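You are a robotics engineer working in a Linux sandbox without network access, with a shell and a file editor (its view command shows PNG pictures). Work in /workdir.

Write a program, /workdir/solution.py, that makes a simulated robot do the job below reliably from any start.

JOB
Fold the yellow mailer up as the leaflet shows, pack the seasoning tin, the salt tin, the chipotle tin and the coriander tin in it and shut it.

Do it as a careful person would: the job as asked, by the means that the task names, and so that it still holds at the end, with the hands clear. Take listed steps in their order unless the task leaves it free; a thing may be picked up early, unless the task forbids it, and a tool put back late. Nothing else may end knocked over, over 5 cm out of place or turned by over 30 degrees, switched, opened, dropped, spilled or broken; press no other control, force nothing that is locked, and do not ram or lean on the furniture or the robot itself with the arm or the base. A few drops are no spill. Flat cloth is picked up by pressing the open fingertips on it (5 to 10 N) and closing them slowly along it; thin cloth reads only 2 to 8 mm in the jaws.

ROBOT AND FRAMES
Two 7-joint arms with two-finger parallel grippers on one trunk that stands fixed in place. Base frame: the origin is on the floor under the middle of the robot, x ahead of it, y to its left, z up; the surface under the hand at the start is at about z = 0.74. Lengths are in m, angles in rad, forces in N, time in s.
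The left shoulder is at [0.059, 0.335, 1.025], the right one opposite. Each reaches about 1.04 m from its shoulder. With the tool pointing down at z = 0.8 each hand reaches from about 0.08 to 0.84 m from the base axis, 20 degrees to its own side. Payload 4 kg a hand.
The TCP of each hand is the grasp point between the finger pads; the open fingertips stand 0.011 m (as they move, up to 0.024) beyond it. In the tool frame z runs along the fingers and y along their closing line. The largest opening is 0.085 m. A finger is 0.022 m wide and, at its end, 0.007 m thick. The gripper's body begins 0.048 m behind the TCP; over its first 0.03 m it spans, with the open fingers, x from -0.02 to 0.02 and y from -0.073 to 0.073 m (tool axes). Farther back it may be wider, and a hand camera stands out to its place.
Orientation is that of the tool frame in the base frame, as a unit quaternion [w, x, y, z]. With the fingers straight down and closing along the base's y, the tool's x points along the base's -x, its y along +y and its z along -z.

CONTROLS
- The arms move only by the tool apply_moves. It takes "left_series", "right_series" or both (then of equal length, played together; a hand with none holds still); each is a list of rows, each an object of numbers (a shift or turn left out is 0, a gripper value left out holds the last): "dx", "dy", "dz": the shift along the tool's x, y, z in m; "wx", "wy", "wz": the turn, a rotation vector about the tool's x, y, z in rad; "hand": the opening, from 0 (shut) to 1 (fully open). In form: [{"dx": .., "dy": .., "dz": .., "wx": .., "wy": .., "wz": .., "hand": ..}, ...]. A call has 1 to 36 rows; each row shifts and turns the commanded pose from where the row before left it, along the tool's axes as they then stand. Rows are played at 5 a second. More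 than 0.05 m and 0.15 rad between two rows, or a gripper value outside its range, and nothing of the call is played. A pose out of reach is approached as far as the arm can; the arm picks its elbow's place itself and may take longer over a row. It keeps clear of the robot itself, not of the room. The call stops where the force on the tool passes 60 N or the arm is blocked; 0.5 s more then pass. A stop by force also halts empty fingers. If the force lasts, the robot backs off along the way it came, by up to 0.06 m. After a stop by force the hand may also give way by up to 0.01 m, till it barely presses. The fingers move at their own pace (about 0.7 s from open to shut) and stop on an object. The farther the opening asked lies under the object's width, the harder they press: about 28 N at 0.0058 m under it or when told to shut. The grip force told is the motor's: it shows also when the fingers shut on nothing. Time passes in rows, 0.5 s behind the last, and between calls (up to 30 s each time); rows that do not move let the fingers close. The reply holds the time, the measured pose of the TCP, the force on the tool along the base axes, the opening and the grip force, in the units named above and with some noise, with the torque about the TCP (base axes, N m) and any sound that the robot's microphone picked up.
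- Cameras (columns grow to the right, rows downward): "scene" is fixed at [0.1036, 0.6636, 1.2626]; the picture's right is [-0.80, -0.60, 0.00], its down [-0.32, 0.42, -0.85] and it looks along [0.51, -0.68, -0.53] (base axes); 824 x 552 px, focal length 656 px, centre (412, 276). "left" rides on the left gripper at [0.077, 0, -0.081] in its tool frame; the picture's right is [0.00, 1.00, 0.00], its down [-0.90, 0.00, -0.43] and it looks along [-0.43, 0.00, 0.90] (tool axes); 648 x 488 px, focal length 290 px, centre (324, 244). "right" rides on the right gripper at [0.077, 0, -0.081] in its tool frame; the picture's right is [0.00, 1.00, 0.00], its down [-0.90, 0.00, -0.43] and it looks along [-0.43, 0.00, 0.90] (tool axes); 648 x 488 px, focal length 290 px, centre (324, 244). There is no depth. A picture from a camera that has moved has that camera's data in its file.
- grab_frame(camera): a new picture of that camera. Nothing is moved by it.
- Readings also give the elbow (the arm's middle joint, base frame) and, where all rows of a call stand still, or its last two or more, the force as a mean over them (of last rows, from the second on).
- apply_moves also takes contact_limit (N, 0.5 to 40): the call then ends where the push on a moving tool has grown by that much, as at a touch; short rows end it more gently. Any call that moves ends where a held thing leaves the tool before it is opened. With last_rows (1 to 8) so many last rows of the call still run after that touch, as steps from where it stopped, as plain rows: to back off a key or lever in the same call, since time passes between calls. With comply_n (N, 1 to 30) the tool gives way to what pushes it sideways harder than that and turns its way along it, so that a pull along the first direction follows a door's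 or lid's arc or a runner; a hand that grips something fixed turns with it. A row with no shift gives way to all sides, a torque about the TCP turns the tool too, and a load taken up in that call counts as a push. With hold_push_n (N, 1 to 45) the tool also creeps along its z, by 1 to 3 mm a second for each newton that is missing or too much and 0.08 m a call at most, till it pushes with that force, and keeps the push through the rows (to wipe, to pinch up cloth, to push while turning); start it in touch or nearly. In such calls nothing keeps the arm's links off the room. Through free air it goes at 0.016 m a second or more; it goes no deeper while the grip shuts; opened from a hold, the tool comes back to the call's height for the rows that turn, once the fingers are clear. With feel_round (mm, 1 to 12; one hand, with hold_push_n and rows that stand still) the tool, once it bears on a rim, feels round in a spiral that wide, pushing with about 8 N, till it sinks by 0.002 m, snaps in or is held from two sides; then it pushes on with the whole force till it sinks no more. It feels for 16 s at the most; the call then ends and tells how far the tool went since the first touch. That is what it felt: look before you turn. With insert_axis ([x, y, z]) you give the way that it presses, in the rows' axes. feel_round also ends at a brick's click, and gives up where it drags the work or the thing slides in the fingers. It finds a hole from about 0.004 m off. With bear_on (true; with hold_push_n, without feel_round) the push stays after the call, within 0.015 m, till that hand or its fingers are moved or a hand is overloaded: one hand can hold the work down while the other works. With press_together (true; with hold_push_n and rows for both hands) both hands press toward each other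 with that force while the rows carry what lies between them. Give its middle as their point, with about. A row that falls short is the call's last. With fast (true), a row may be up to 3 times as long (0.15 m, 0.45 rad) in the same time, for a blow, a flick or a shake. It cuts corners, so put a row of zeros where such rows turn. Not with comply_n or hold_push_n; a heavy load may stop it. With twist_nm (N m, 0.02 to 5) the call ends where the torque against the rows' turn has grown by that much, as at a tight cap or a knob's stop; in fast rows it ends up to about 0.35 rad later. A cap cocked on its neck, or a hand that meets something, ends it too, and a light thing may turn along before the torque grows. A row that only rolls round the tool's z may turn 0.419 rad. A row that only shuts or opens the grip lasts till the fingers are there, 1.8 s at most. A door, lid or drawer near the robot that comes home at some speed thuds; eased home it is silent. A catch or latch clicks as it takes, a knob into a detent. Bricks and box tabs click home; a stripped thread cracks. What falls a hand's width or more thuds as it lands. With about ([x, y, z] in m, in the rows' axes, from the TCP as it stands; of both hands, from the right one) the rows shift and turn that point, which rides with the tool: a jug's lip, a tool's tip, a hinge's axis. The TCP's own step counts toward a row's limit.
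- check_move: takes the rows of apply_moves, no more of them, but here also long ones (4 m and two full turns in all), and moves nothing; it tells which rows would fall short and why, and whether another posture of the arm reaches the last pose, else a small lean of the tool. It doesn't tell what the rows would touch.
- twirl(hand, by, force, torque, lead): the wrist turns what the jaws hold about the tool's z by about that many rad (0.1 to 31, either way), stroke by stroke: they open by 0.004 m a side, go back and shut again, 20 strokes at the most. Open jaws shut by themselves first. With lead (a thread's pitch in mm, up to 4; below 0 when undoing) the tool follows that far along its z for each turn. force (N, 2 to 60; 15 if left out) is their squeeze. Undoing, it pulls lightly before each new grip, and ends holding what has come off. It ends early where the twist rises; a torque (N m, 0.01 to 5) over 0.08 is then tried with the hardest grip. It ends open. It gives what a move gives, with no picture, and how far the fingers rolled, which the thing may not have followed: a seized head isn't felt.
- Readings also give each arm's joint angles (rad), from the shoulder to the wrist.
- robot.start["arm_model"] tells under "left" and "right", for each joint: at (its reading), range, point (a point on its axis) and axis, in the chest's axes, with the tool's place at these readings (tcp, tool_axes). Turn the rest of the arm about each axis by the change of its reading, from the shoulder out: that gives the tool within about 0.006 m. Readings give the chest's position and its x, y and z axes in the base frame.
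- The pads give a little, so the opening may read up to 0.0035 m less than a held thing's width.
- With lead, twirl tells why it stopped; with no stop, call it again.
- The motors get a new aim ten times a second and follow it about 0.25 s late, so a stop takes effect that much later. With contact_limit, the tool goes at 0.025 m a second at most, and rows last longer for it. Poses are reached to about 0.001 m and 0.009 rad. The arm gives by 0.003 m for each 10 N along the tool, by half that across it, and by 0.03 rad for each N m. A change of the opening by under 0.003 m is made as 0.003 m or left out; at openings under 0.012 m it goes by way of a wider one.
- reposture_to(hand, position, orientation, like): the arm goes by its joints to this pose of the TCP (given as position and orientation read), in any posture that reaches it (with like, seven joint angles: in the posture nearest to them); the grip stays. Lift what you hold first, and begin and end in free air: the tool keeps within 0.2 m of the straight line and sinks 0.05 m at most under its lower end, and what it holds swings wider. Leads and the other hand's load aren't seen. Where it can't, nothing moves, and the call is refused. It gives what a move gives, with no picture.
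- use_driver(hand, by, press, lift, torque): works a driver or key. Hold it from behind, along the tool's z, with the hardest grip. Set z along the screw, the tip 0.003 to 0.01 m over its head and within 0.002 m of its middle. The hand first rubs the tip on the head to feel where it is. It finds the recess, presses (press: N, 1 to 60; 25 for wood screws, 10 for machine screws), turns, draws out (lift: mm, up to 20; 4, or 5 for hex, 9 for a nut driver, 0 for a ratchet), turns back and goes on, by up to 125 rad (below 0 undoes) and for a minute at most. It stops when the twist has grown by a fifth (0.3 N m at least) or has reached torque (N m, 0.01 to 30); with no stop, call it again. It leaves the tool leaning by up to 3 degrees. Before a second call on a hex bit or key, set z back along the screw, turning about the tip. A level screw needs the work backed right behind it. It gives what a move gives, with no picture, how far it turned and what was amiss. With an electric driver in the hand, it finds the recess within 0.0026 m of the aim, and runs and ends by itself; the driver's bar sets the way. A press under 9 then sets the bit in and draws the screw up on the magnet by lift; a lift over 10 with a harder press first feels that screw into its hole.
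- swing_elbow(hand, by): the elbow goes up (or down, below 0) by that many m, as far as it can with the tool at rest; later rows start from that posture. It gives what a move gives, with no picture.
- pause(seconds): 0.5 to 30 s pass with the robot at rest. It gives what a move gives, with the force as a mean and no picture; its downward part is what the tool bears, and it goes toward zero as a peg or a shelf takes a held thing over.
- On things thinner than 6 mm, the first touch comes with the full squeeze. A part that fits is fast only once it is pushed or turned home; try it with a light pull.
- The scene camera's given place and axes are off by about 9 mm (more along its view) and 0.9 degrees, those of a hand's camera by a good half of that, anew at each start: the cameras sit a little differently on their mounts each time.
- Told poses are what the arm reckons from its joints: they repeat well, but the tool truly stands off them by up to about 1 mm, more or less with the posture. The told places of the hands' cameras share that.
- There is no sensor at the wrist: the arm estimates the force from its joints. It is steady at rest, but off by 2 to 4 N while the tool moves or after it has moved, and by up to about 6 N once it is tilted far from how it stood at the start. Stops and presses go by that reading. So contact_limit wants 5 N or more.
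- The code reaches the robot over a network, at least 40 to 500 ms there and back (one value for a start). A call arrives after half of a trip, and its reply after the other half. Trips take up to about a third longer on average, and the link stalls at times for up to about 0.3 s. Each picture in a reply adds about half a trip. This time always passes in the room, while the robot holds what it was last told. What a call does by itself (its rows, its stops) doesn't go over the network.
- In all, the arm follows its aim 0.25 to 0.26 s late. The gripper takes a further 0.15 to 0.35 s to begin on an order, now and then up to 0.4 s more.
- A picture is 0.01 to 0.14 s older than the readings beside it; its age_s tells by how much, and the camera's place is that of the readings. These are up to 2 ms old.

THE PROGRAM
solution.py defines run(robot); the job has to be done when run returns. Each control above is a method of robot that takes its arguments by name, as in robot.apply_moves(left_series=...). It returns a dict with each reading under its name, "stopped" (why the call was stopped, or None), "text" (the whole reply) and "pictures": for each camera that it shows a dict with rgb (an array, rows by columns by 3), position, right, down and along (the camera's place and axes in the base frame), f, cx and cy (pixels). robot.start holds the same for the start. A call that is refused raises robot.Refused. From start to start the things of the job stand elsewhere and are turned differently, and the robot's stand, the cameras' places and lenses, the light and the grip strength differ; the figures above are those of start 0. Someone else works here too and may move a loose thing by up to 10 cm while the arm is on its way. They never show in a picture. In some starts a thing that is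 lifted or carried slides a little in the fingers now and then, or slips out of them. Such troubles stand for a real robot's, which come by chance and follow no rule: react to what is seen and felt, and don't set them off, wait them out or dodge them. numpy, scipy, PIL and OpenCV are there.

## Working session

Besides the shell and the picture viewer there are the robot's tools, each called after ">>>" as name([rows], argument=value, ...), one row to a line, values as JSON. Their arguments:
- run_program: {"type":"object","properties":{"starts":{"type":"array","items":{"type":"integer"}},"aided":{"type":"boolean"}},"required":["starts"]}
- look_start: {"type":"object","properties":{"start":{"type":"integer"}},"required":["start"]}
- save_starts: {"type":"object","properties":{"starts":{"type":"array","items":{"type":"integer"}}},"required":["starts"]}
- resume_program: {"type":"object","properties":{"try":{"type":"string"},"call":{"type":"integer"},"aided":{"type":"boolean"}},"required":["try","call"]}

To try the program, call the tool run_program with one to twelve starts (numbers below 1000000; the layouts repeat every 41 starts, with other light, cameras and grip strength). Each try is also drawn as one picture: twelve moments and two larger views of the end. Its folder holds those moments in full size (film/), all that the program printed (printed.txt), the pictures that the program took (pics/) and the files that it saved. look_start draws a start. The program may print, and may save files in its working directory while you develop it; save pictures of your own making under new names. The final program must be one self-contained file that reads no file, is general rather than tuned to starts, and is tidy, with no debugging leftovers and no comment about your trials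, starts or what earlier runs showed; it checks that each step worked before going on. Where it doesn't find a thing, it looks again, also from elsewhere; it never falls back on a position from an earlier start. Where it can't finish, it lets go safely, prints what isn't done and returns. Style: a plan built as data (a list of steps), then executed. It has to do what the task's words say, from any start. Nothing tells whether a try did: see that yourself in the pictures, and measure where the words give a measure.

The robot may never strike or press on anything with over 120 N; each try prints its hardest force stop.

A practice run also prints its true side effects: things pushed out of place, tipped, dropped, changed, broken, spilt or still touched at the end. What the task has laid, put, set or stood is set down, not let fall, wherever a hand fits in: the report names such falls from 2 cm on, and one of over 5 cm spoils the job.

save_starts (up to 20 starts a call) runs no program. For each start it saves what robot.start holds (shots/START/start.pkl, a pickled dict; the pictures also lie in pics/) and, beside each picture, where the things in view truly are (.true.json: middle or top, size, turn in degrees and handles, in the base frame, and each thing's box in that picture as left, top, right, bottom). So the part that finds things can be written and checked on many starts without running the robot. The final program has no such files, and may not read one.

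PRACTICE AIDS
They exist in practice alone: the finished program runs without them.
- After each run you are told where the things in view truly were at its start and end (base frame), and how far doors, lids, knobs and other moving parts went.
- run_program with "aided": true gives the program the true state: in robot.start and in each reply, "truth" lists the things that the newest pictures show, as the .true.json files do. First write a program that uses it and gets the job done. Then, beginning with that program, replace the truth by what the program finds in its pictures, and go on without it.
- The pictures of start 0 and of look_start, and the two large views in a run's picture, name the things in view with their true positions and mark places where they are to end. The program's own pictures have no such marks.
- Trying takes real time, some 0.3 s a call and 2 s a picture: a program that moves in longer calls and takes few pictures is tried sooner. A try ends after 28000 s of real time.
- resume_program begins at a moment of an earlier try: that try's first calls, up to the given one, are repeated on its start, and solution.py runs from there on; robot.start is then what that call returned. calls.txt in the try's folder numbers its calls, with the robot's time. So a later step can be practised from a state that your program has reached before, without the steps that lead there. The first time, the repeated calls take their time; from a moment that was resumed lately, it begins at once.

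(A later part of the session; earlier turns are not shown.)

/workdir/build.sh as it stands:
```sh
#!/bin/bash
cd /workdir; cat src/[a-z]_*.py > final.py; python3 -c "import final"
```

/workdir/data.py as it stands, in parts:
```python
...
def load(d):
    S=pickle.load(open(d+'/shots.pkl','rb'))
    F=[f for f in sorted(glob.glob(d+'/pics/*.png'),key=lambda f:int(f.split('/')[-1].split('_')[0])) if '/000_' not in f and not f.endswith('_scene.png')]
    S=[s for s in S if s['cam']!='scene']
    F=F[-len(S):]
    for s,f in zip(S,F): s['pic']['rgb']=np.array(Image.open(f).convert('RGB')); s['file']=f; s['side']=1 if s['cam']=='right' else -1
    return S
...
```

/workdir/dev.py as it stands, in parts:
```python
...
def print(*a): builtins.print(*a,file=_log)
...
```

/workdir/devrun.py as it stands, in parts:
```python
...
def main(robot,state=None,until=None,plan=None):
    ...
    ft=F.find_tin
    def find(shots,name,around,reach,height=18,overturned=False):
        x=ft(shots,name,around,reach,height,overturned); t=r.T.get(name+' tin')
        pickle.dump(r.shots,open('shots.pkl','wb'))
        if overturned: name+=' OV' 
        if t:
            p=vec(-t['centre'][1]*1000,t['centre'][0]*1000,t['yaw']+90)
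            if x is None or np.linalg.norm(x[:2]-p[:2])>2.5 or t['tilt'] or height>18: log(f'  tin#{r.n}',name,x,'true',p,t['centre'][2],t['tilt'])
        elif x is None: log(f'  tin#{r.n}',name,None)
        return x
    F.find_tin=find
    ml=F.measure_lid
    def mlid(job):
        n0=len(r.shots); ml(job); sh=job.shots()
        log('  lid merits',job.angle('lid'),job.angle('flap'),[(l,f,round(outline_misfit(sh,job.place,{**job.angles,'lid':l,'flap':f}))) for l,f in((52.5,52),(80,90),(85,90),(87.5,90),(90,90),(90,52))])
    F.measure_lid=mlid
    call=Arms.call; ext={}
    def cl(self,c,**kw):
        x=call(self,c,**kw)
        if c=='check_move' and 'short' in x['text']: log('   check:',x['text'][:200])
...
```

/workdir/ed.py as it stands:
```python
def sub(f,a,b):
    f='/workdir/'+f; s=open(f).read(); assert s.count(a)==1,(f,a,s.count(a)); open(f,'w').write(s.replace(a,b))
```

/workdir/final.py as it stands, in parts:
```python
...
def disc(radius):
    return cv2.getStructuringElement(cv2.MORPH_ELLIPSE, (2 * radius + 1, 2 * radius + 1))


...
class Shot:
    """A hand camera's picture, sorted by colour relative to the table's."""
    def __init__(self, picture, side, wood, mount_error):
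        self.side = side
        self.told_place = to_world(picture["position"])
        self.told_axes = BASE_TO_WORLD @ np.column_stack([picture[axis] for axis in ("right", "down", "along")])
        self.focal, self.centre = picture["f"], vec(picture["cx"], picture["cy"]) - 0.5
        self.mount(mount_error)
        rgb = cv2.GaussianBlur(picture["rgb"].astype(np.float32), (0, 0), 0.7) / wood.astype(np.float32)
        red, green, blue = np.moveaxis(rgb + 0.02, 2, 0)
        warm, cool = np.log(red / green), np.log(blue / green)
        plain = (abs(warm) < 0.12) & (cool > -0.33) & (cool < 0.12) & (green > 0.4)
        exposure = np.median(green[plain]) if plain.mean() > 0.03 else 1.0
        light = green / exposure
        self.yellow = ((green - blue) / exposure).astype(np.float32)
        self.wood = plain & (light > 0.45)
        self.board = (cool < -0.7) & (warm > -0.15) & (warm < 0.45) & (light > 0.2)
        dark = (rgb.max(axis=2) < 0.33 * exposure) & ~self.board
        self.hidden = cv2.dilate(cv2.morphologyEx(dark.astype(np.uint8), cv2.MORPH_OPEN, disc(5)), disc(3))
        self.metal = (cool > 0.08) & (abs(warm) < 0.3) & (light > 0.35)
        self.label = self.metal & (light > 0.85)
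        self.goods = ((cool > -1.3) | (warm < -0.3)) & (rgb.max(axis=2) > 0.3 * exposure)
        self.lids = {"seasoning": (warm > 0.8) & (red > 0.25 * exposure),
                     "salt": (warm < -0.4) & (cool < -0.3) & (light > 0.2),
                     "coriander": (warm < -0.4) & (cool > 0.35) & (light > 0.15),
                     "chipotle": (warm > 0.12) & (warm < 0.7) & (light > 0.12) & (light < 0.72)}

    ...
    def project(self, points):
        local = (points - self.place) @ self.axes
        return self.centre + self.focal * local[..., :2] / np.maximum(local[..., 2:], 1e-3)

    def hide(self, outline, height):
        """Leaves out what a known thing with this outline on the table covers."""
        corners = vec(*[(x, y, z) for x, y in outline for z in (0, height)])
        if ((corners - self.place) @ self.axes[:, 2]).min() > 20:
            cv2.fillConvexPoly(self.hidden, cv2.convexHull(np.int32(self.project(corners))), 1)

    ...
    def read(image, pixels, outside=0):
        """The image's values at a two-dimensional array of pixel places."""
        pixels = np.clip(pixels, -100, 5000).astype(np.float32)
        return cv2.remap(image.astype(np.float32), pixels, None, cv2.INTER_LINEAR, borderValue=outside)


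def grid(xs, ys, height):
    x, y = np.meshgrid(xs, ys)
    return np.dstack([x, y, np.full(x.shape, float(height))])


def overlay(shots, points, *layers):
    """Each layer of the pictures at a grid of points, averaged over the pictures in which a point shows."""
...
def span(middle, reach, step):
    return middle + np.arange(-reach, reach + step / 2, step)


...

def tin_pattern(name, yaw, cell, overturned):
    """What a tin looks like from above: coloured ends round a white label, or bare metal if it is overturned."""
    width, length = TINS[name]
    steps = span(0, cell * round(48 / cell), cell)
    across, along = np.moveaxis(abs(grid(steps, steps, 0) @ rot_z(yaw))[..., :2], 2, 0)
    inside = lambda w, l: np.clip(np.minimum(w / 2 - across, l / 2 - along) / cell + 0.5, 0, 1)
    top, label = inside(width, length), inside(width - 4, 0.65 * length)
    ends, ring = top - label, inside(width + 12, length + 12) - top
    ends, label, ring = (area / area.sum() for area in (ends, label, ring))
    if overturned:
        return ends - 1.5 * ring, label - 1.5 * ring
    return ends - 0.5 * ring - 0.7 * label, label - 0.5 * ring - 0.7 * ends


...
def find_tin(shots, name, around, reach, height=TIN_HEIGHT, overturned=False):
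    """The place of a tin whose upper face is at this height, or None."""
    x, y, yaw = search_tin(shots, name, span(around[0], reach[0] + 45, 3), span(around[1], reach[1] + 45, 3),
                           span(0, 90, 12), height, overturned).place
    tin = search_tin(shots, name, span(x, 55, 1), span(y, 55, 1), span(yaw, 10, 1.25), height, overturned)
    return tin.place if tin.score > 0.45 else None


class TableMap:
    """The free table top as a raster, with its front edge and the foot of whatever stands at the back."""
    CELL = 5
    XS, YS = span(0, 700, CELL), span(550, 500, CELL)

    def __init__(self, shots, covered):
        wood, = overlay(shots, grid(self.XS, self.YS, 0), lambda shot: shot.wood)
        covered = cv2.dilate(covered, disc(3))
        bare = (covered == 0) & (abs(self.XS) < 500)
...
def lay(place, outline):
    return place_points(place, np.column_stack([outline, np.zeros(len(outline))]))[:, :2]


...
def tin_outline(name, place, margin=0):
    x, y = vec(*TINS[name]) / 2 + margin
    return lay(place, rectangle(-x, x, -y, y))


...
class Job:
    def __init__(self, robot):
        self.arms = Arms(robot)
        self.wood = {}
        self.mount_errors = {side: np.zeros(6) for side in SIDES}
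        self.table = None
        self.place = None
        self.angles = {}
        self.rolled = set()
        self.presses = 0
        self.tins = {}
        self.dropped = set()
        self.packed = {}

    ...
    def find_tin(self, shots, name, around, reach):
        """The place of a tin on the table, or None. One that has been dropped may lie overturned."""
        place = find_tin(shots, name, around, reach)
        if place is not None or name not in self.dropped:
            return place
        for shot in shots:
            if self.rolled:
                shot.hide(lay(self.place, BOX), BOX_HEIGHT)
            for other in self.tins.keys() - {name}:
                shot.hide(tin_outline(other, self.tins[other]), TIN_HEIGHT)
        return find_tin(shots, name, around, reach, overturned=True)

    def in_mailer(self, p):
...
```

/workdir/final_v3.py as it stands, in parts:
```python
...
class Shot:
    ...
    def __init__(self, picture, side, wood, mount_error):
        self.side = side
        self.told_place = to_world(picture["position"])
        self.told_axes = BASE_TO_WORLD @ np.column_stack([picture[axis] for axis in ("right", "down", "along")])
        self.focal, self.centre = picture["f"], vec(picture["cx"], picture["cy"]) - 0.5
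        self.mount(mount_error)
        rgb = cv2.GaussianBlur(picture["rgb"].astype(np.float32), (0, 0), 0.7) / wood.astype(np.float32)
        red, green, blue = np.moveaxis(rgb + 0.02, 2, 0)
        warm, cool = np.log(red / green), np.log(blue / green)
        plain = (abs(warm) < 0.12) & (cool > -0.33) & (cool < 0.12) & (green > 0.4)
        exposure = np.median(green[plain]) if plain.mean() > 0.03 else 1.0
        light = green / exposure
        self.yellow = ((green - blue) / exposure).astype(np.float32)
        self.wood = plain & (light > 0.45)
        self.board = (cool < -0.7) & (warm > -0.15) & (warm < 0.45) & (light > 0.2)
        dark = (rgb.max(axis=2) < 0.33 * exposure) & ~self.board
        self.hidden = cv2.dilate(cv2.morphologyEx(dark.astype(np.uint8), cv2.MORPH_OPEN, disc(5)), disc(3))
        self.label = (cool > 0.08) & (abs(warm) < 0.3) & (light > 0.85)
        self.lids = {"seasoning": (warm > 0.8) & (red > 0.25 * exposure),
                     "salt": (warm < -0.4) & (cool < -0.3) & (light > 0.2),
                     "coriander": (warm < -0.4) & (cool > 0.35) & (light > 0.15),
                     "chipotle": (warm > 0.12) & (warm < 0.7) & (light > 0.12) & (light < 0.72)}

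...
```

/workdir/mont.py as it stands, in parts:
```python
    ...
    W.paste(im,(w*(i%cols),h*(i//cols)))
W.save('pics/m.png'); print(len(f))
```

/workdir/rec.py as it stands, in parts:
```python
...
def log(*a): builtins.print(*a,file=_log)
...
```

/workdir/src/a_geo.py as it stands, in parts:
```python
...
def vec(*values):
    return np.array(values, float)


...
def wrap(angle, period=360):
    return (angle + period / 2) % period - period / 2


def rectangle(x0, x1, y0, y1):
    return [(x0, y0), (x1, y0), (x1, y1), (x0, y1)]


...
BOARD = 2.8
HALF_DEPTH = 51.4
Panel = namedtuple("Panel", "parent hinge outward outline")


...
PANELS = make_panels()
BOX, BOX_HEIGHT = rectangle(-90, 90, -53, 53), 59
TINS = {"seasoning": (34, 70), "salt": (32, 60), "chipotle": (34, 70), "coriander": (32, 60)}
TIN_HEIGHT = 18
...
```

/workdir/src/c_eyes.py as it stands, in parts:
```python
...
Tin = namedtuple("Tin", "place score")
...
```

>>> resume_program(try="068_start22", call=330, aided=true)

```text
start 22: the program ran to its end; ended at 1109 s after 275 calls; force stops 0; side effects: none; picture: runs/072_start22/film.png
truly, at the start (base frame, m): yellow mailer middle [0.435, -0.095, 0.741], turned -101.0 degrees; seasoning tin middle [0.468, 0.294, 0.749], turned -104.0 degrees; yellow mailer inside top [0.439, -0.096, 0.743], turned -101.0 degrees; salt tin middle [0.642, 0.161, 0.749], turned -12.0 degrees; chipotle tin middle [0.672, -0.3, 0.749], turned -146.0 degrees; coriander tin middle [0.717, -0.379, 0.749], turned 99.0 degrees; yellow mailer right back ear middle [0.492, -0.216, 0.741], turned to 0.0 degrees (shut 90.0, open 0.0); yellow mailer right lid wing middle [0.573, -0.222, 0.741], turned to 0.0 degrees (shut 90.0, open 0.0);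 yellow mailer right inner wall middle [0.4, -0.273, 0.741], turned to -0.0 degrees (shut 90.0, open 0.0); yellow mailer right wall top middle [0.406, -0.242, 0.741], turned to -0.0 degrees (shut 90.0, open 0.0); yellow mailer left inner wall middle [0.469, 0.083, 0.741], turned to -0.0 degrees (shut 90.0, open 0.0); yellow mailer left wall top middle [0.463, 0.052, 0.741], turned to -0.0 degrees (shut 90.0, open 0.0); yellow mailer right outer wall middle [0.412, -0.211, 0.741], turned to -0.0 degrees (shut 90.0, open 0.0); yellow mailer left outer wall middle [0.457, 0.02, 0.741], turned to -0.0 degrees (shut 90.0, open 0.0); yellow mailer left front ear middle [0.378, 0.025, 0.741], turned to -0.0 degrees (shut 90.0, open 0.0); yellow mailer left back ear middle [0.533, -0.005, 0.741], turned to 0.0 degrees (shut 90.0, open 0.0)
truly, at the end (base frame, m): yellow mailer middle [0.467, 0.013, 0.741], turned -91.0 degrees; seasoning tin middle [0.485, 0.225, 0.749], turned -101.0 degrees; yellow mailer inside top [0.471, 0.013, 0.743], turned -91.0 degrees; salt tin middle [0.441, 0.388, 0.749], turned -12.0 degrees; chipotle tin middle [0.486, -0.356, 0.749], turned -146.0 degrees; coriander tin middle [0.717, -0.379, 0.749], turned 99.0 degrees; yellow mailer left lid wing middle [0.52, 0.11, 0.85], turned to 1.3 degrees (shut 90.0, open 0.0); yellow mailer right lid wing middle [0.519, -0.086, 0.85], turned to -1.2 degrees (shut 90.0, open 0.0); yellow mailer left wall top middle [0.468, 0.098, 0.799], turned to 94.1 degrees (shut 90.0, open 0.0); yellow mailer tuck flap middle [0.519, 0.012, 0.925], turned to 0.0 degrees (shut 90.0, open 0.0); yellow mailer right wall top middle [0.466, -0.073, 0.799], turned to 93.0 degrees (shut 90.0, open 0.0); yellow mailer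 left outer wall middle [0.468, 0.101, 0.771], turned to 89.5 degrees (shut 90.0, open 0.0); yellow mailer left inner wall middle [0.468, 0.094, 0.771], turned to 85.2 degrees (shut 90.0, open 0.0); yellow mailer right outer wall middle [0.466, -0.076, 0.771], turned to 89.5 degrees (shut 90.0, open 0.0); yellow mailer lid middle [0.519, 0.012, 0.849], turned to 0.8 degrees (shut 90.0, open 0.0); yellow mailer right inner wall middle [0.466, -0.069, 0.771], turned to 86.3 degrees (shut 90.0, open 0.0)
truly, parts that move: yellow mailer right back ear turns from 90 (shut) to 0 (open) degrees: 0 at the start, -28.7 to 143.6 on the way, 89.4 at the end; yellow mailer right lid wing turns from 90 (shut) to 0 (open) degrees: 0 at the start, -4.1 to 0.1 on the way, -1.2 at the end; yellow mailer right inner wall turns from 90 (shut) to 0 (open) degrees: -0 at the start, -0 to 109.8 on the way, 86.3 at the end; yellow mailer right wall top turns from 90 (shut) to 0 (open) degrees: -0 at the start, -0.7 to 98.3 on the way, 93 at the end; yellow mailer left inner wall turns from 90 (shut) to 0 (open) degrees: -0 at the start, -0 to 109 on the way, 85.2 at the end; yellow mailer left wall top turns from 90 (shut) to 0 (open) degrees: -0 at the start, -0 to 99.5 on the way, 94.1 at the end; yellow mailer right outer wall turns from 90 (shut) to 0 (open) degrees: -0 at the start, -0.1 to 90.4 on the way, 89.5 at the end; yellow mailer left outer wall turns from 90 (shut) to 0 (open) degrees: -0 at the start, -0 to 90.4 on the way, 89.5 at the end
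```

```bash
cd /workdir && ./L 072 | head -50; cat runs/072_start22/printed.txt | head
```

```text
== runs/072_start22
 look#340 [-13 467 -1] ba=89 fr=89 LBE=89 LFE=89 LI=85(97) LO=90 LT=94(83) RT=93(83)
 *** #342 heard: thud
DROP seasoning 135 hand -1
 tin#346 seasoning None true [-136 483 -11] 0.749 180
 look#347 [-13 467 -1] LI=85(97) LT=94(83)
 tin#350 seasoning None true [-136 483 -11] 0.749 180
 seek None true seasoning [-123 14] z 9 yaw -10 tilt 180
 tin#350 seasoning None true [-136 483 -11] 0.749 180
 tin#350 seasoning OV [-137 484 -12.2] true [-136 483 -11] 0.749 180
 after pack seasoning [-123 14] z 9 yaw -10 tilt 180 packed None
 look#352 [-13 467 -1] LI=85(97) LT=94(83) RFE=89 RO=90 RT=93(83)
 drag -1 [-124.4 15.3] [-215 15.3] 22.9795020457089
 tin#365 seasoning None true [-225 485 -11] 0.749 180
 tin#365 seasoning OV None true [-225 485 -11] 0.749 180
 tin#369 seasoning None true [-225 485 -11] 0.749 180
 tin#369 seasoning OV [-225 484 -11] true [-225 485 -11] 0.749 180
 tin#373 seasoning None true [-225 485 -11] 0.749 180
 tin#373 seasoning OV None true [-225 485 -11] 0.749 180
 tin#377 seasoning None true [-225 485 -11] 0.749 180
 tin#377 seasoning OV [-226 484 -11] true [-225 485 -11] 0.749 180
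 tin#381 seasoning None true [-225 485 -11] 0.749 180
 tin#381 seasoning OV [-379 489 -91.2] true [-225 485 -11] 0.749 180
 tin#385 seasoning None true [-225 485 -11] 0.749 180
 tin#385 seasoning OV [-226 484 -11] true [-225 485 -11] 0.749 180
 tin#389 seasoning None true [-225 485 -11] 0.749 180
 tin#389 seasoning OV None true [-225 485 -11] 0.749 180
 tin#393 seasoning None true [-225 485 -11] 0.749 180
 tin#393 seasoning OV [-226 484 -11] true [-225 485 -11] 0.749 180
 tin#397 seasoning None true [-225 485 -11] 0.749 180
 tin#397 seasoning OV None true [-225 485 -11] 0.749 180
 tin#401 seasoning None true [-225 485 -11] 0.749 180
 tin#401 seasoning OV [-226 484 -11] true [-225 485 -11] 0.749 180
 tin#405 seasoning None true [-225 485 -11] 0.749 180
 tin#405 seasoning OV None true [-225 485 -11] 0.749 180
 after pack seasoning [-212 15] z 9 yaw -10 tilt 180 packed None
pack the seasoning tin: the seasoning tin does not stay in its place
 look#417 [-13 467 -1] LI=85(97) LT=94(83) RT=93(83)
 tin#420 seasoning None true [-225 485 -11] 0.749 180
 tin#420 seasoning OV [-225 484 -11] true [-225 485 -11] 0.749 180
 tin#424 seasoning None true [-225 485 -11] 0.749 180
 tin#424 seasoning OV None true [-225 485 -11] 0.749 180
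 tin#428 seasoning None true [-225 485 -11] 0.749 180
 tin#428 seasoning OV [-226 484 -11] true [-225 485 -11] 0.749 180
 tin#432 seasoning None true [-225 485 -11] 0.749 180
 tin#432 seasoning OV None true [-225 485 -11] 0.749 180
 tin#436 seasoning None true [-225 485 -11] 0.749 180
 tin#436 seasoning OV [-225 484 -11] true [-225 485 -11] 0.749 180
 tin#440 seasoning None true [-225 485 -11] 0.749 180
 tin#440 seasoning OV [-378 489 -91.2] true [-225 485 -11] 0.749 180
```

```bash
cd /workdir && cat > /tmp/t.py <<'E'
import sys; sys.path.insert(0,'/workdir')
import pickle,data,glob
from final import *
J=pickle.load(open('runs/068_start22/state_330.pkl','rb'))
S={s['n']:s for s in data.load('runs/072_start22')}
cols=[];top=[]
for n in (350,365,369,373,381):
    s=S[n]; c=(-137,484) if n==350 else (-225,485)
    sh=Shot(s['pic'],s['side'],J['wood'][s['side']],J['mount_errors'][s['side']])
    px=sh.project(grid(span(c[0],55,.4),span(c[1],55,.4)[::-1],18))
    rgb=sh.read(s['pic']['rgb'],px); r,g,b=np.moveaxis(cv2.GaussianBlur(rgb,(0,0),1.5)/J['wood'][s['side']]+.02,2,0)
    f=lambda v,a,b:cv2.applyColorMap(np.uint8(np.clip((v-a)/(b-a),0,1)*255),cv2.COLORMAP_TURBO)[...,::-1]
    cols.append(np.vstack([cv2.resize(s['pic']['rgb'],(276,208),interpolation=cv2.INTER_AREA),np.uint8(rgb),f(np.log(b/g),-.4,.4)]))
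    print(n,[round(float(v[110:165,125:150].mean()),2) for v in (np.log(b/g),np.log(r/g),g)],[round(float(v[:25].mean()),2) for v in (np.log(b/g),np.log(r/g),g)])
cv2.imwrite('pics/m.png',np.hstack(cols)[...,::-1])
E
python3 /tmp/t.py
```

```text
Traceback (most recent call last):
  File "/tmp/t.py", line 8, in <module>
    s=S[n]; c=(-137,484) if n==350 else (-225,485)
      ~^^^
KeyError: 350
```

View /workdir/pics/m.png

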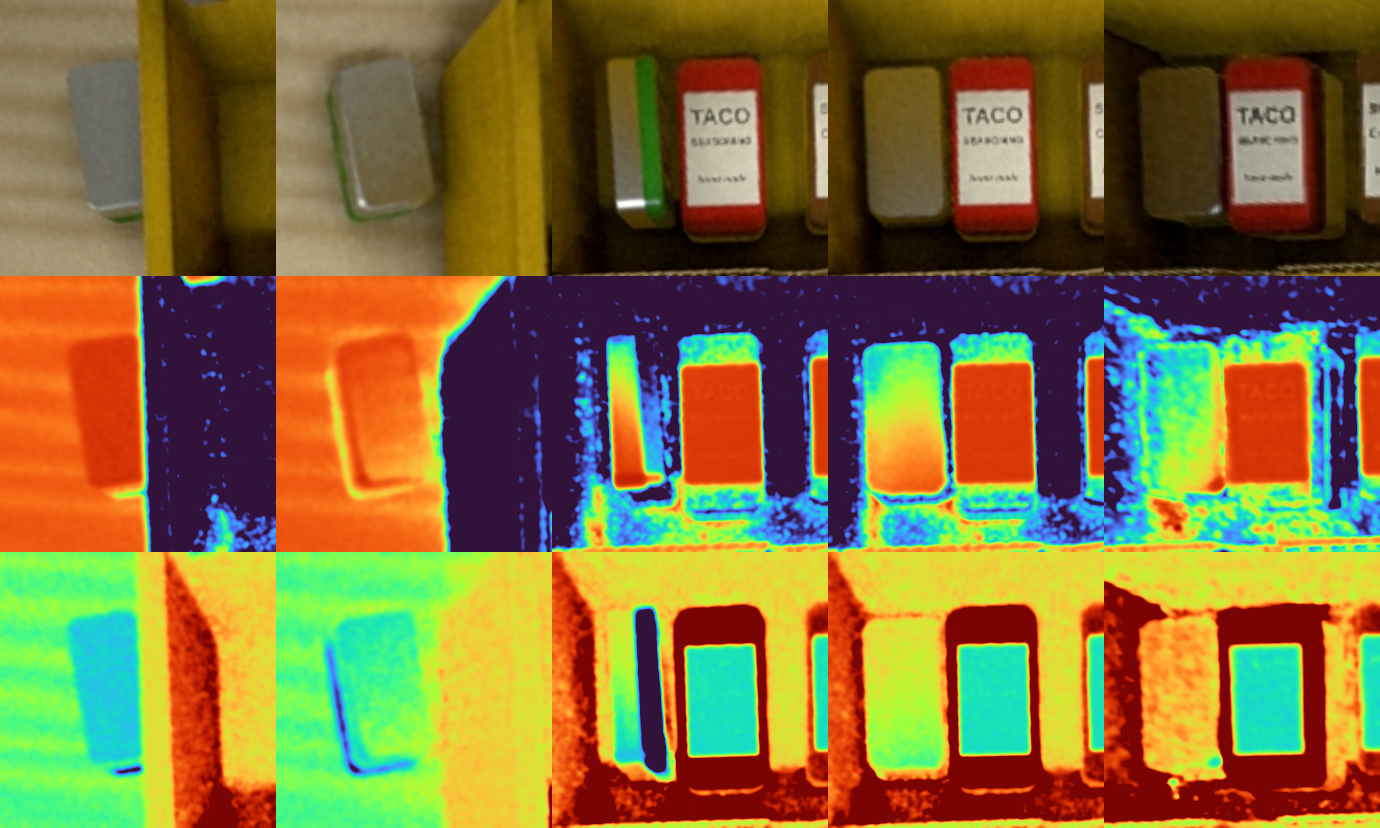

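```bash
cd /workdir && sed -i 's/350/349/g' /tmp/t.py && python3 /tmp/t.py
```

```text
349 [0.18, -0.11, 0.82] [-0.61, 0.05, 0.87]
365 [0.26, -0.14, 1.64] [0.01, 0.0, 0.96]
369 [0.19, -0.11, 0.84] [0.03, -0.02, 1.13]
373 [0.21, -0.14, 1.72] [0.01, 0.0, 1.01]
381 [0.24, -0.14, 1.68] [0.01, 0.0, 0.98]
```

View /workdir/pics/m.png

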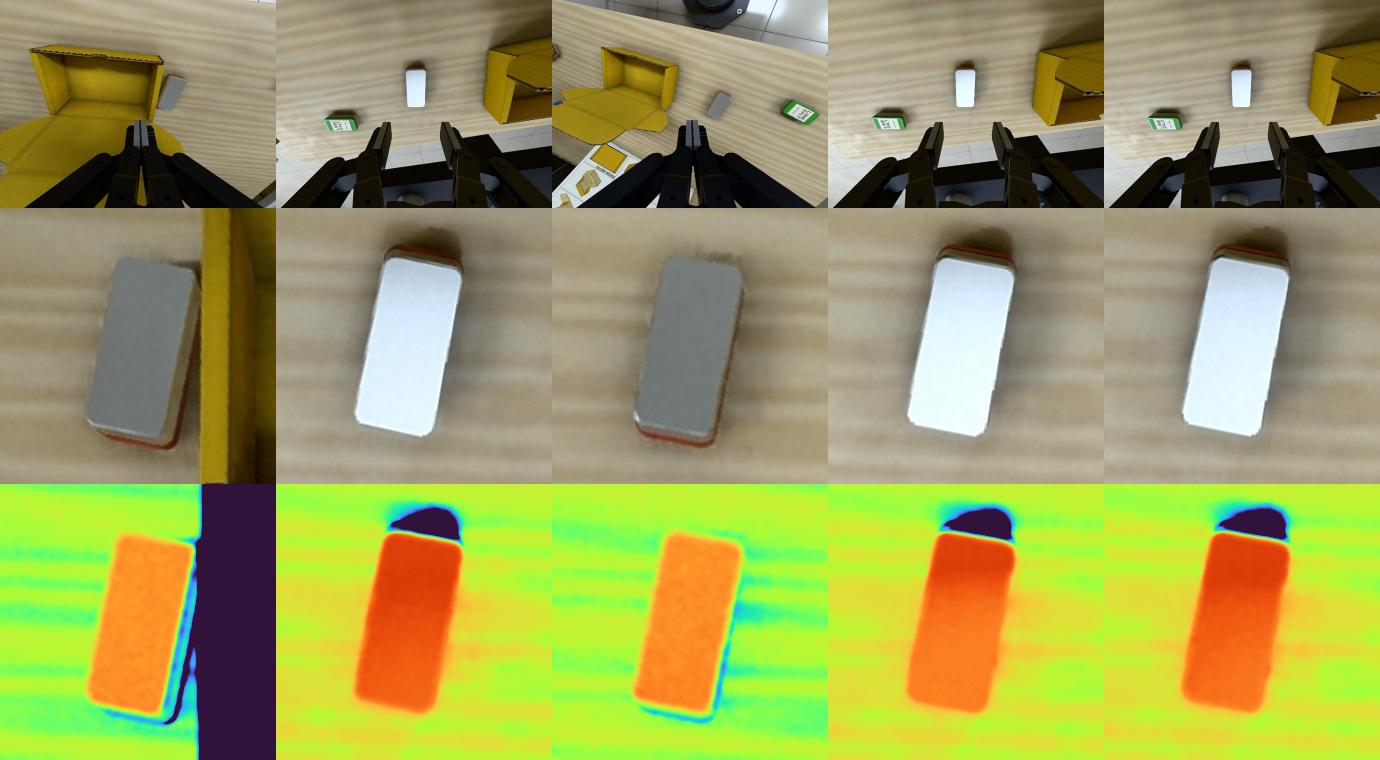

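```bash
cd /workdir && python3 - <<'E'
from ed import sub
sub('src/c_eyes.py','''        self.metal = (cool > 0.08) & (abs(warm) < 0.3) & (light > 0.35)
        self.label = self.metal & (light > 0.85)
''','''        self.label = (cool > 0.08) & (abs(warm) < 0.3) & (light > 0.85)
        self.metal = (cool - warm) * (abs(warm) < 0.3) * (light > 0.35)
''')
s=open('src/c_eyes.py').read()
old=open('final_v3.py').read()
a=s.index('def tin_pattern'); b=s.index('class TableMap')
s=s[:a]+old[old.index('def tin_pattern'):old.index('class TableMap')]+'''def find_overturned(shots, name, around, reach):
    """The place of a patch of bare metal that has the size of a tin's underside, or None."""
    cell = 1.5
    xs, ys = span(around[0], reach[0] + 45, cell), span(around[1], reach[1] + 45, cell)
    for shot in shots:
        metal, = overlay([shot], grid(xs, ys, TIN_HEIGHT), lambda shot: shot.metal)
        for level in (0.22, 0.28, 0.16, 0.1):
            patches = cv2.morphologyEx(np.uint8(metal > level), cv2.MORPH_OPEN, disc(3))
            for contour in cv2.findContours(patches, cv2.RETR_EXTERNAL, cv2.CHAIN_APPROX_NONE)[0]:
                (x, y), size, yaw = cv2.minAreaRect(contour)
                width, length = cell * np.sort(size) / TINS[name]
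                if 0.6 < width < 1.05 and 0.85 < length < 1.05 and cv2.contourArea(contour) > 0.8 * np.prod(size):
                    return vec(xs[0] + cell * x, ys[0] + cell * y, wrap(yaw + 90 * (size[0] > size[1]), 180))
    return None


'''+s[b:]
open('src/c_eyes.py','w').write(s)
sub('src/d_job.py','''        if place is not None or name not in self.dropped:
            return place
        for shot in shots:
            if self.rolled:
                shot.hide(lay(self.place, BOX), BOX_HEIGHT)
            for other in self.tins.keys() - {name}:
                shot.hide(tin_outline(other, self.tins[other]), TIN_HEIGHT)
        return find_tin(shots, name, around, reach, overturned=True)
''','''        return find_overturned(shots, name, around, reach) if place is None and name in self.dropped else place
''')
sub('src/a_geo.py','BOX, BOX_HEIGHT = rectangle(-90, 90, -53, 53), 59\n','')
sub('src/a_geo.py','HALF_DEPTH = 51.4\n','HALF_DEPTH = 51.4\nBOX_HEIGHT = 59\n')
sub('devrun.py','''height=18,overturned=False):
        x=ft(shots,name,around,reach,height,overturned); t=r.T.get(name+' tin')''','''height=18,overturned=False):
        x=fo(shots,name,around,reach) if overturned else ft(shots,name,around,reach,height); t=r.T.get(name+' tin')''')
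sub('devrun.py','''    F.find_tin=find
''','''    F.find_tin=find; fo=F.find_overturned; F.find_overturned=lambda *a:find(*a,overturned=True)
''')
sub('devrun.py','''            if x is None or np.linalg.norm(x[:2]-p[:2])>2.5 or t['tilt'] or height>18: log(''','''            if (x is None and (overturned or t['tilt']<170)) or (x is not None and np.linalg.norm(x[:2]-p[:2])>2.5): log(''')
E
./build.sh; cat > /tmp/t.py <<'E'
import sys; sys.path.insert(0,'/workdir')
import pickle,data,glob,time
from final import *
np.set_printoptions(precision=1,suppress=True)
for d,st,ns in (('072_start22','068_start22/state_330',range(340,385)),('069_start18','068_start18/state_369',range(380,410))):
    J=pickle.load(open(f'runs/{st}.pkl','rb'))
    for s in data.load('runs/'+d):
        if s['n'] not in ns: continue
        sh=Shot(s['pic'],s['side'],J['wood'][s['side']],J['mount_errors'][s['side']])
        print(d,s['n'],s['side'],[(n[:2],p) for n in ('seasoning','salt') if (p:=find_overturned([sh],n,(0,500),(600,380))) is not None],[(k[:2],round(-t['centre'][1]*1000),round(t['centre'][0]*1000),t['yaw']+90) for k,t in s['truth'].items() if t.get('tilt',0)>170])
# false positives in ordinary runs
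n=fp=0
for d in ('068_start19','068_start25','068_start29','068_start46','068_start54','068_start41'):
    J=pickle.load(open(sorted(glob.glob(f'runs/{d}/state_*'))[0],'rb'))
    for s in data.load('runs/'+d)[::2]:
        sh=Shot(s['pic'],s['side'],J['wood'][s['side']],J['mount_errors'][s['side']]); n+=1
        for name in ('seasoning','salt'):
            p=find_overturned([sh],name,(0,500),(600,380))
            if p is not None: fp+=1; print('FP',d,s['n'],name,p,J['table'].edge,J['table'].back)
print(n,fp)
E
python3 /tmp/t.py 2>&1 | cut -c1-150
```

```text
072_start22 340 1 [] []
072_start22 346 -1 [('se', array([-136.9,  483.4,  -11.3]))] [('se', -136, 483, -11.0)]
072_start22 347 1 [] [('se', -136, 483, -11.0)]
072_start22 349 -1 [('se', array([-136.7,  483.3,  -11.3]))] [('se', -136, 483, -11.0)]
072_start22 351 1 [] [('se', -136, 483, -11.0)]
072_start22 352 -1 [] [('se', -136, 483, -11.0)]
072_start22 365 -1 [('se', array([-227.2,  484.4,  -10.3]))] [('se', -225, 485, -11.0)]
072_start22 368 1 [('se', array([-224.3,  483.5,  -11.3]))] [('se', -225, 485, -11.0)]
072_start22 369 -1 [('se', array([-226.1,  484.7,  -11.7]))] [('se', -225, 485, -11.0)]
072_start22 373 -1 [('se', array([-227.1,  484.5,   -9.5]))] [('se', -225, 485, -11.0)]
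072_start22 376 1 [('se', array([-224.9,  483.3,  -10.3]))] [('se', -225, 485, -11.0)]
072_start22 377 -1 [('se', array([-225.8,  484.7,  -11.7]))] [('se', -225, 485, -11.0)]
072_start22 381 -1 [('se', array([-227.2,  484.5,  -11.3]))] [('se', -225, 485, -11.0)]
069_start18 381 -1 [('sa', array([-133.8,  481.4,    3. ]))] [('sa', -130, 482, 10.0)]
069_start18 384 1 [] [('sa', -130, 482, 10.0)]
069_start18 385 -1 [] [('sa', -130, 482, 10.0)]
069_start18 388 1 [] [('sa', -130, 482, 10.0)]
069_start18 390 1 [] [('sa', -130, 482, 10.0)]
069_start18 398 1 [] [('sa', -130, 482, 10.0)]
069_start18 404 1 [] [('sa', -130, 482, 10.0)]
069_start18 405 -1 [] [('sa', -130, 482, 10.0)]
069_start18 406 1 [] [('sa', -130, 482, 10.0)]
069_start18 407 -1 [] [('sa', -130, 482, 10.0)]
FP 068_start19 73 salt [150.8 230.2 -90. ] 230.0 755.0
FP 068_start29 472 seasoning [-137.2  553.4    4.2] 325.0 840.0
FP 068_start29 472 salt [-137.2  553.4    4.2] 325.0 840.0
368 3
```

```bash
cd /workdir && python3 - <<'E'
from ed import sub
sub('src/c_eyes.py','''    cell = 1.5
''','''    cell, found = 1.5, [Tin(None, 0)]
''')
sub('src/c_eyes.py','''                if 0.6 < width < 1.05 and 0.85 < length < 1.05 and cv2.contourArea(contour) > 0.8 * np.prod(size):
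                    return vec(xs[0] + cell * x, ys[0] + cell * y, wrap(yaw + 90 * (size[0] > size[1]), 180))
    return None
''','''                if cv2.contourArea(contour) > 0.8 * np.prod(size):
                    place = vec(xs[0] + cell * x, ys[0] + cell * y, wrap(yaw + 90 * (size[0] > size[1]), 180))
                    found.append(Tin(place, 0.35 - abs(width - 0.92) - 3 * abs(length - 0.95)))
    return max(found, key=lambda tin: tin.score).place
''')
sub('src/c_eyes.py','(0.22, 0.28, 0.16, 0.1)','(0.1, 0.16, 0.22, 0.28)')
E
./build.sh; sed -i 's/^for d in (.068_start19.*/for d in ("068_start19","068_start29"):/' /tmp/t.py; python3 /tmp/t.py 2>&1 | grep -v '\[\] \[' | cut -c1-150;  echo '[{"state":"068_start22/state_330.pkl","seasoning":[135],"salt":[62],"chipotle":[115],"coriander":[75]}]' > par.json
```

```text
072_start22 346 -1 [('se', array([-136.9,  483.4,  -11.3]))] [('se', -136, 483, -11.0)]
072_start22 349 -1 [('se', array([-136.7,  483.3,  -11.3]))] [('se', -136, 483, -11.0)]
072_start22 365 -1 [('se', array([-227.3,  484.8,  -11.8]))] [('se', -225, 485, -11.0)]
072_start22 368 1 [('se', array([-224.3,  483.5,  -11.3]))] [('se', -225, 485, -11.0)]
072_start22 369 -1 [('se', array([-226.1,  484.7,  -11.7]))] [('se', -225, 485, -11.0)]
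072_start22 373 -1 [('se', array([-227.2,  485. ,   -9.9]))] [('se', -225, 485, -11.0)]
072_start22 376 1 [('se', array([-224.9,  483.3,  -10.3]))] [('se', -225, 485, -11.0)]
072_start22 377 -1 [('se', array([-225.8,  484.7,  -11.7]))] [('se', -225, 485, -11.0)]
072_start22 381 -1 [('se', array([-227.4,  484.8,  -10.9]))] [('se', -225, 485, -11.0)]
069_start18 381 -1 [('sa', array([-133.8,  481.4,    3. ]))] [('sa', -130, 482, 10.0)]
115 0
```

>>> resume_program(try="068_start22", call=330, aided=true)

```text
start 22: the program ran to its end; ended at 1187 s after 337 calls; force stops 0; side effects: gift coriander was dropped, not set down; coriander tin was let fall 7 cm into its place; picture: runs/073_start22/film.png
truly, at the start (base frame, m): yellow mailer middle [0.435, -0.095, 0.741], turned -101.0 degrees; seasoning tin middle [0.468, 0.294, 0.749], turned -104.0 degrees; yellow mailer inside top [0.439, -0.096, 0.743], turned -101.0 degrees; salt tin middle [0.642, 0.161, 0.749], turned -12.0 degrees; chipotle tin middle [0.672, -0.3, 0.749], turned -146.0 degrees; coriander tin middle [0.717, -0.379, 0.749], turned 99.0 degrees; yellow mailer right back ear middle [0.492, -0.216, 0.741], turned to 0.0 degrees (shut 90.0, open 0.0); yellow mailer right lid wing middle [0.573, -0.222, 0.741], turned to 0.0 degrees (shut 90.0, open 0.0); yellow mailer right inner wall middle [0.4, -0.273, 0.741], turned to -0.0 degrees (shut 90.0, open 0.0); yellow mailer right wall top middle [0.406, -0.242, 0.741], turned to -0.0 degrees (shut 90.0, open 0.0); yellow mailer left inner wall middle [0.469, 0.083, 0.741], turned to -0.0 degrees (shut 90.0, open 0.0); yellow mailer left wall top middle [0.463, 0.052, 0.741], turned to -0.0 degrees (shut 90.0, open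 0.0); yellow mailer right outer wall middle [0.412, -0.211, 0.741], turned to -0.0 degrees (shut 90.0, open 0.0); yellow mailer left outer wall middle [0.457, 0.02, 0.741], turned to -0.0 degrees (shut 90.0, open 0.0); yellow mailer left front ear middle [0.378, 0.025, 0.741], turned to -0.0 degrees (shut 90.0, open 0.0); yellow mailer left back ear middle [0.533, -0.005, 0.741], turned to 0.0 degrees (shut 90.0, open 0.0)
truly, at the end (base frame, m): yellow mailer middle [0.46, 0.013, 0.741], turned -89.0 degrees; yellow mailer left wall top middle [0.459, 0.098, 0.799], turned to 94.0 degrees (shut 90.0, open 0.0); yellow mailer right wall top middle [0.461, -0.073, 0.799], turned to 92.9 degrees (shut 90.0, open 0.0); yellow mailer left outer wall middle [0.459, 0.101, 0.771], turned to 89.5 degrees (shut 90.0, open 0.0); yellow mailer right outer wall middle [0.461, -0.076, 0.771], turned to 89.5 degrees (shut 90.0, open 0.0); yellow mailer left lid wing middle [0.46, 0.088, 0.776], turned to 93.8 degrees (shut 90.0, open 0.0); yellow mailer right lid wing middle [0.462, -0.063, 0.776], turned to 93.9 degrees (shut 90.0, open 0.0); yellow mailer left inner wall middle [0.459, 0.094, 0.771], turned to 85.2 degrees (shut 90.0, open 0.0); yellow mailer right inner wall middle [0.461, -0.069, 0.771], turned to 86.4 degrees (shut 90.0, open 0.0); yellow mailer lid middle [0.46, 0.013, 0.797], turned to 91.3 degrees (shut 90.0, open 0.0); yellow mailer front wall middle [0.408, 0.012, 0.77], turned to 89.2 degrees (shut 90.0, open 0.0); yellow mailer tuck flap middle [0.411, 0.012, 0.77], turned to 88.2 degrees (shut 90.0, open 0.0); yellow mailer back wall middle [0.511, 0.013, 0.771], turned to 91.2 degrees (shut 90.0, open 0.0)
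truly, parts that move: yellow mailer right back ear turns from 90 (shut) to 0 (open) degrees: 0 at the start, 0 to 89.5 on the way, 89.4 at the end; yellow mailer right lid wing turns from 90 (shut) to 0 (open) degrees: 0 at the start, -1.2 to 117.2 on the way, 93.9 at the end; yellow mailer right inner wall turns from 90 (shut) to 0 (open) degrees: -0 at the start, -0 to 86.4 on the way, 86.4 at the end; yellow mailer right wall top turns from 90 (shut) to 0 (open) degrees: -0 at the start, -0 to 93 on the way, 92.9 at the end; yellow mailer left inner wall turns from 90 (shut) to 0 (open) degrees: -0 at the start, -0 to 85.2 on the way, 85.2 at the end; yellow mailer left wall top turns from 90 (shut) to 0 (open) degrees: -0 at the start, -0 to 94.1 on the way, 94 at the end; yellow mailer right outer wall turns from 90 (shut) to 0 (open) degrees: -0 at the start, -0 to 89.5 on the way, 89.5 at the end; yellow mailer left outer wall turns from 90 (shut) to 0 (open) degrees: -0 at the start, -0 to 89.5 on the way, 89.5 at the end
```

```bash
cd /workdir && ./L 073 | grep -v "look#\|thud" | cut -c1-130; grep "look#" runs/073_start22/log.txt | cut -c1-40 | awk 'NR%4==0' | tr -s ' ' | tr '\n' ';'
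```

```text
== runs/073_start22
DROP seasoning 135 hand -1
 tin#346 seasoning None true [-156 472 201] 0.749 0
 tin#350 seasoning None true [-156 472 201] 0.749 0
 seek None true seasoning [-142 3] z 9 yaw 22 tilt 0
 after pack seasoning [-142 3] z 9 yaw 22 tilt 0 packed None
 drag -1 [-142.6 4.4] [-215 4.4] 22.885862920901623
 drag -1 [-177 2.9] [-215 2.9] 22.981656402719256
 after pack seasoning [-25 1] z 12 yaw 0 tilt 0 packed [-25 3]
#396 t=709 102s pack the seasoning tin ok Fr=2 Fl=3 
DROP salt 62 hand -1
 tin#413 salt None true [-217 467 23] 0.749 0
 tin#420 salt None true [-217 467 23] 0.749 0
 seek None true salt [-203 -3] z 9 yaw 24 tilt 0
 after pack salt [-203 -3] z 9 yaw 24 tilt 0 packed None
 after pack salt [25 1] z 12 yaw 0 tilt 0 packed [25 3]
#445 t=774 170s pack the salt tin ok Fr=2 Fl=4 
DROP chipotle 115 hand 1
 tin#461 chipotle None true [115 470 -10] 0.749 0
 tin#465 chipotle None true [115 470 -10] 0.749 0
 seek None true chipotle [128 5] z 9 yaw -9 tilt 0
 after pack chipotle [128 5] z 9 yaw -9 tilt 0 packed None
 drag 1 [129.6 3.6] [215 3.6] 22.492367986166368
 drag 1 [146 3.5] [215 3.5] 22.671091071039093
 drag 1 [156 3.6] [215 3.6] 22.740135297020924
 drag 1 [167 4.8] [215 4.8] 22.63189691455173
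 after pack chipotle [195 8] z 9 yaw -15 tilt 0 packed None
pack the chipotle tin: the chipotle tin does not stay in its place
 tin#547 chipotle [-36.5 472.6 -1 ] true [-38 470 179] 0.77 0
 after pack chipotle [-26 2] z 30 yaw 0 tilt 0 packed [-25 3]
#554 t=963 347s pack the chipotle tin ok Fr=3 Fl=3 elX=612 lq7=2.91 
DROP coriander 75 hand 1
 tin#570 coriander None true [ 49 481 -18] 0.759 88
 tin#574 coriander None true [ 49 481 -18] 0.759 88
 seek [60.6 16.7] true coriander [61 15] z 19 yaw -17 tilt 88
 drag -1 [60.6 16.7] [49 3] 37.2391825728691
 tin#584 coriander None true [ 37 466 -17] 0.759 88
 seek [53.7 11.7] true coriander [50 -0] z 19 yaw -16 tilt 88
 drag -1 [53.7 11.7] [49 3] 37.36384530440601
 tin#594 coriander None true [ 32 456 -17] 0.759 88
 seek [51.9 7.2] true coriander [ 45 -11] z 19 yaw -16 tilt 88
 after pack coriander [ 45 -11] z 19 yaw -16 tilt 88 packed [49 3]
#596 t=1026 419s pack the coriander tin ok Fr=3 Fl=3 
#609 t=1052 466s bend the tuck flap ok Fr=6 Fl=4 
#621 t=1087 525s bend the right wing in ok Fr=6 Fl=13 
#633 t=1120 583s bend the left wing in ok Fr=8 Fl=6 
 lid merits 90.0 90 [(52.5, 52, 902), (80, 90, 289), (85, 90, 237), (87.5, 90, 229), (90, 90, 227), (90, 52, 519)]
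#667 t=1187 689s shut the lid ok Fr=7 Fl=3 
END seasoning [-27 -1] z 12 yaw -1 tilt 0
END salt [17 -0] z 12 yaw -4 tilt 0
END chipotle [-25 0] z 30 yaw -1 tilt 0
END coriander [ 46 -12] z 19 yaw -16 tilt 88
 look#386 [-13. 467. -1.] LI=85(97) ; look#422 [-13. 467. -1.] LI=85(97) ; look#462 [-14. 467. -1.] LI=85(97) ; look#554 [-14. 467. -1.] LI=85(97) ; look#591 [-14. 467. -1.] LI=85(97) ; look#611 [-14. 467. -1.] LI=85(97) ; look#635 [-12. 459. 1.] LI=85(97) ;
```

```bash
cd /workdir && ./J 073_start22 466 500 | cut -c1-110 | head -24; for f in $(grep -l thud runs/05*/log.txt runs/06[0-8]*/log.txt); do echo "== $f"; grep -B1 -A2 thud $f | cut -c1-120 | tr -s ' '; done | head -60
```

```text
468 app r tip [186 445 189] F [ 1 -1 -1] l tip [-214 450 190] F [-1 0 -2]
469 app r tip [176 439 133] F [-0 -1 -1] l tip [-214 451 190] F [-1 0 -1]
470 app r tip [117 468 57] F [ 2 -0 -1] l tip [-214 451 190] F [-1 -0 -0]
471 app r tip [116 469 22] F [ 0 -1 -1] l tip [-214 451 190] F [-1 0 0]
472 app r tip [203 466 22] F [-0 0 -2] l tip [-214 451 190] F [-1 0 -0]
473 app r tip [201 466 130] F [-0 -1 -2] l tip [-214 451 190] F [-1 -0 -0]
474 app r tip [186 442 191] F [ 0 1 -2] l tip [-214 451 190] F [-1 -0 -0]
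476 app r tip [201 467 116] F [ 0 -0 -1] l tip [-214 451 190] F [-1 -1 -1]
478 app r tip [271 465 190] F [ 1 -1 -2] l tip [-214 451 190] F [-1 -1 -0]
479 app r tip [186 444 191] F [ 2 -0 -1] l tip [-214 451 190] F [-0 0 -0]
480 app r tip [187 444 191] F [ 2 -0 -2] l tip [-214 451 190] F [-0 0 -0]
481 rep r tip [186 445 190] F [ 0 -0 -2] l tip [-214 451 190] F [ 1 -0 -0]
482 app r tip [186 444 191] F [ 1 -1 -2] l tip [-214 451 190] F [ 1 -0 -0]
483 app r tip [193 440 134] F [ 1 -1 -1] l tip [-214 451 190] F [-1 -1 1]
484 app r tip [133 468 59] F [ 2 -0 -0] l tip [-214 451 190] F [-2 1 1]
485 app r tip [133 469 23] F [1 0 0] l tip [-214 451 190] F [-2 1 1]
486 app r tip [203 468 21] F [-2 -0 -1] l tip [-214 451 190] F [-2 1 1]
487 app r tip [203 468 129] F [ 1 -1 -1] l tip [-214 451 190] F [-2 1 1]
488 app r tip [187 445 190] F [-0 0 -1] l tip [-214 451 190] F [-2 1 -0]
490 app r tip [203 469 115] F [-0 -1 -1] l tip [-214 451 190] F [-1 0 -1]
492 app r tip [270 465 190] F [-1 -0 -2] l tip [-214 451 190] F [-2 -0 -1]
493 app r tip [185 444 191] F [-1 0 -1] l tip [-214 451 190] F [-2 -0 -0]
494 app r tip [186 445 191] F [-1 -0 -1] l tip [-214 451 190] F [-3 -0 -0]
495 rep r tip [186 445 190] F [ 1 -0 -2] l tip [-214 451 190] F [-2 -0 -0]
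== runs/068_start18/log.txt
 look#379 [-11. 463. 2.] LI=87(97) LT=92(83) RT=90(83)
 *** #380 heard: thud
 *** #380 stopped in row 9 (left hand): the held thing left the tool; the commanded pose is now the measured one
 tin#386 salt None true [-133. 466. 189.] 0.749 0
--
 look#430 [ 80. 468. 20.] ERR[-91.4 -4.7 -17.9] LI=87(97) LT=92(83) RI=89(97) RT=90(83)
 *** #432 heard: thud
 *** #432 stopped in row 14 (left hand): the held thing left the tool; the commanded pose is now the measured one
pack the salt tin: the mailer is not seen as it should be
```

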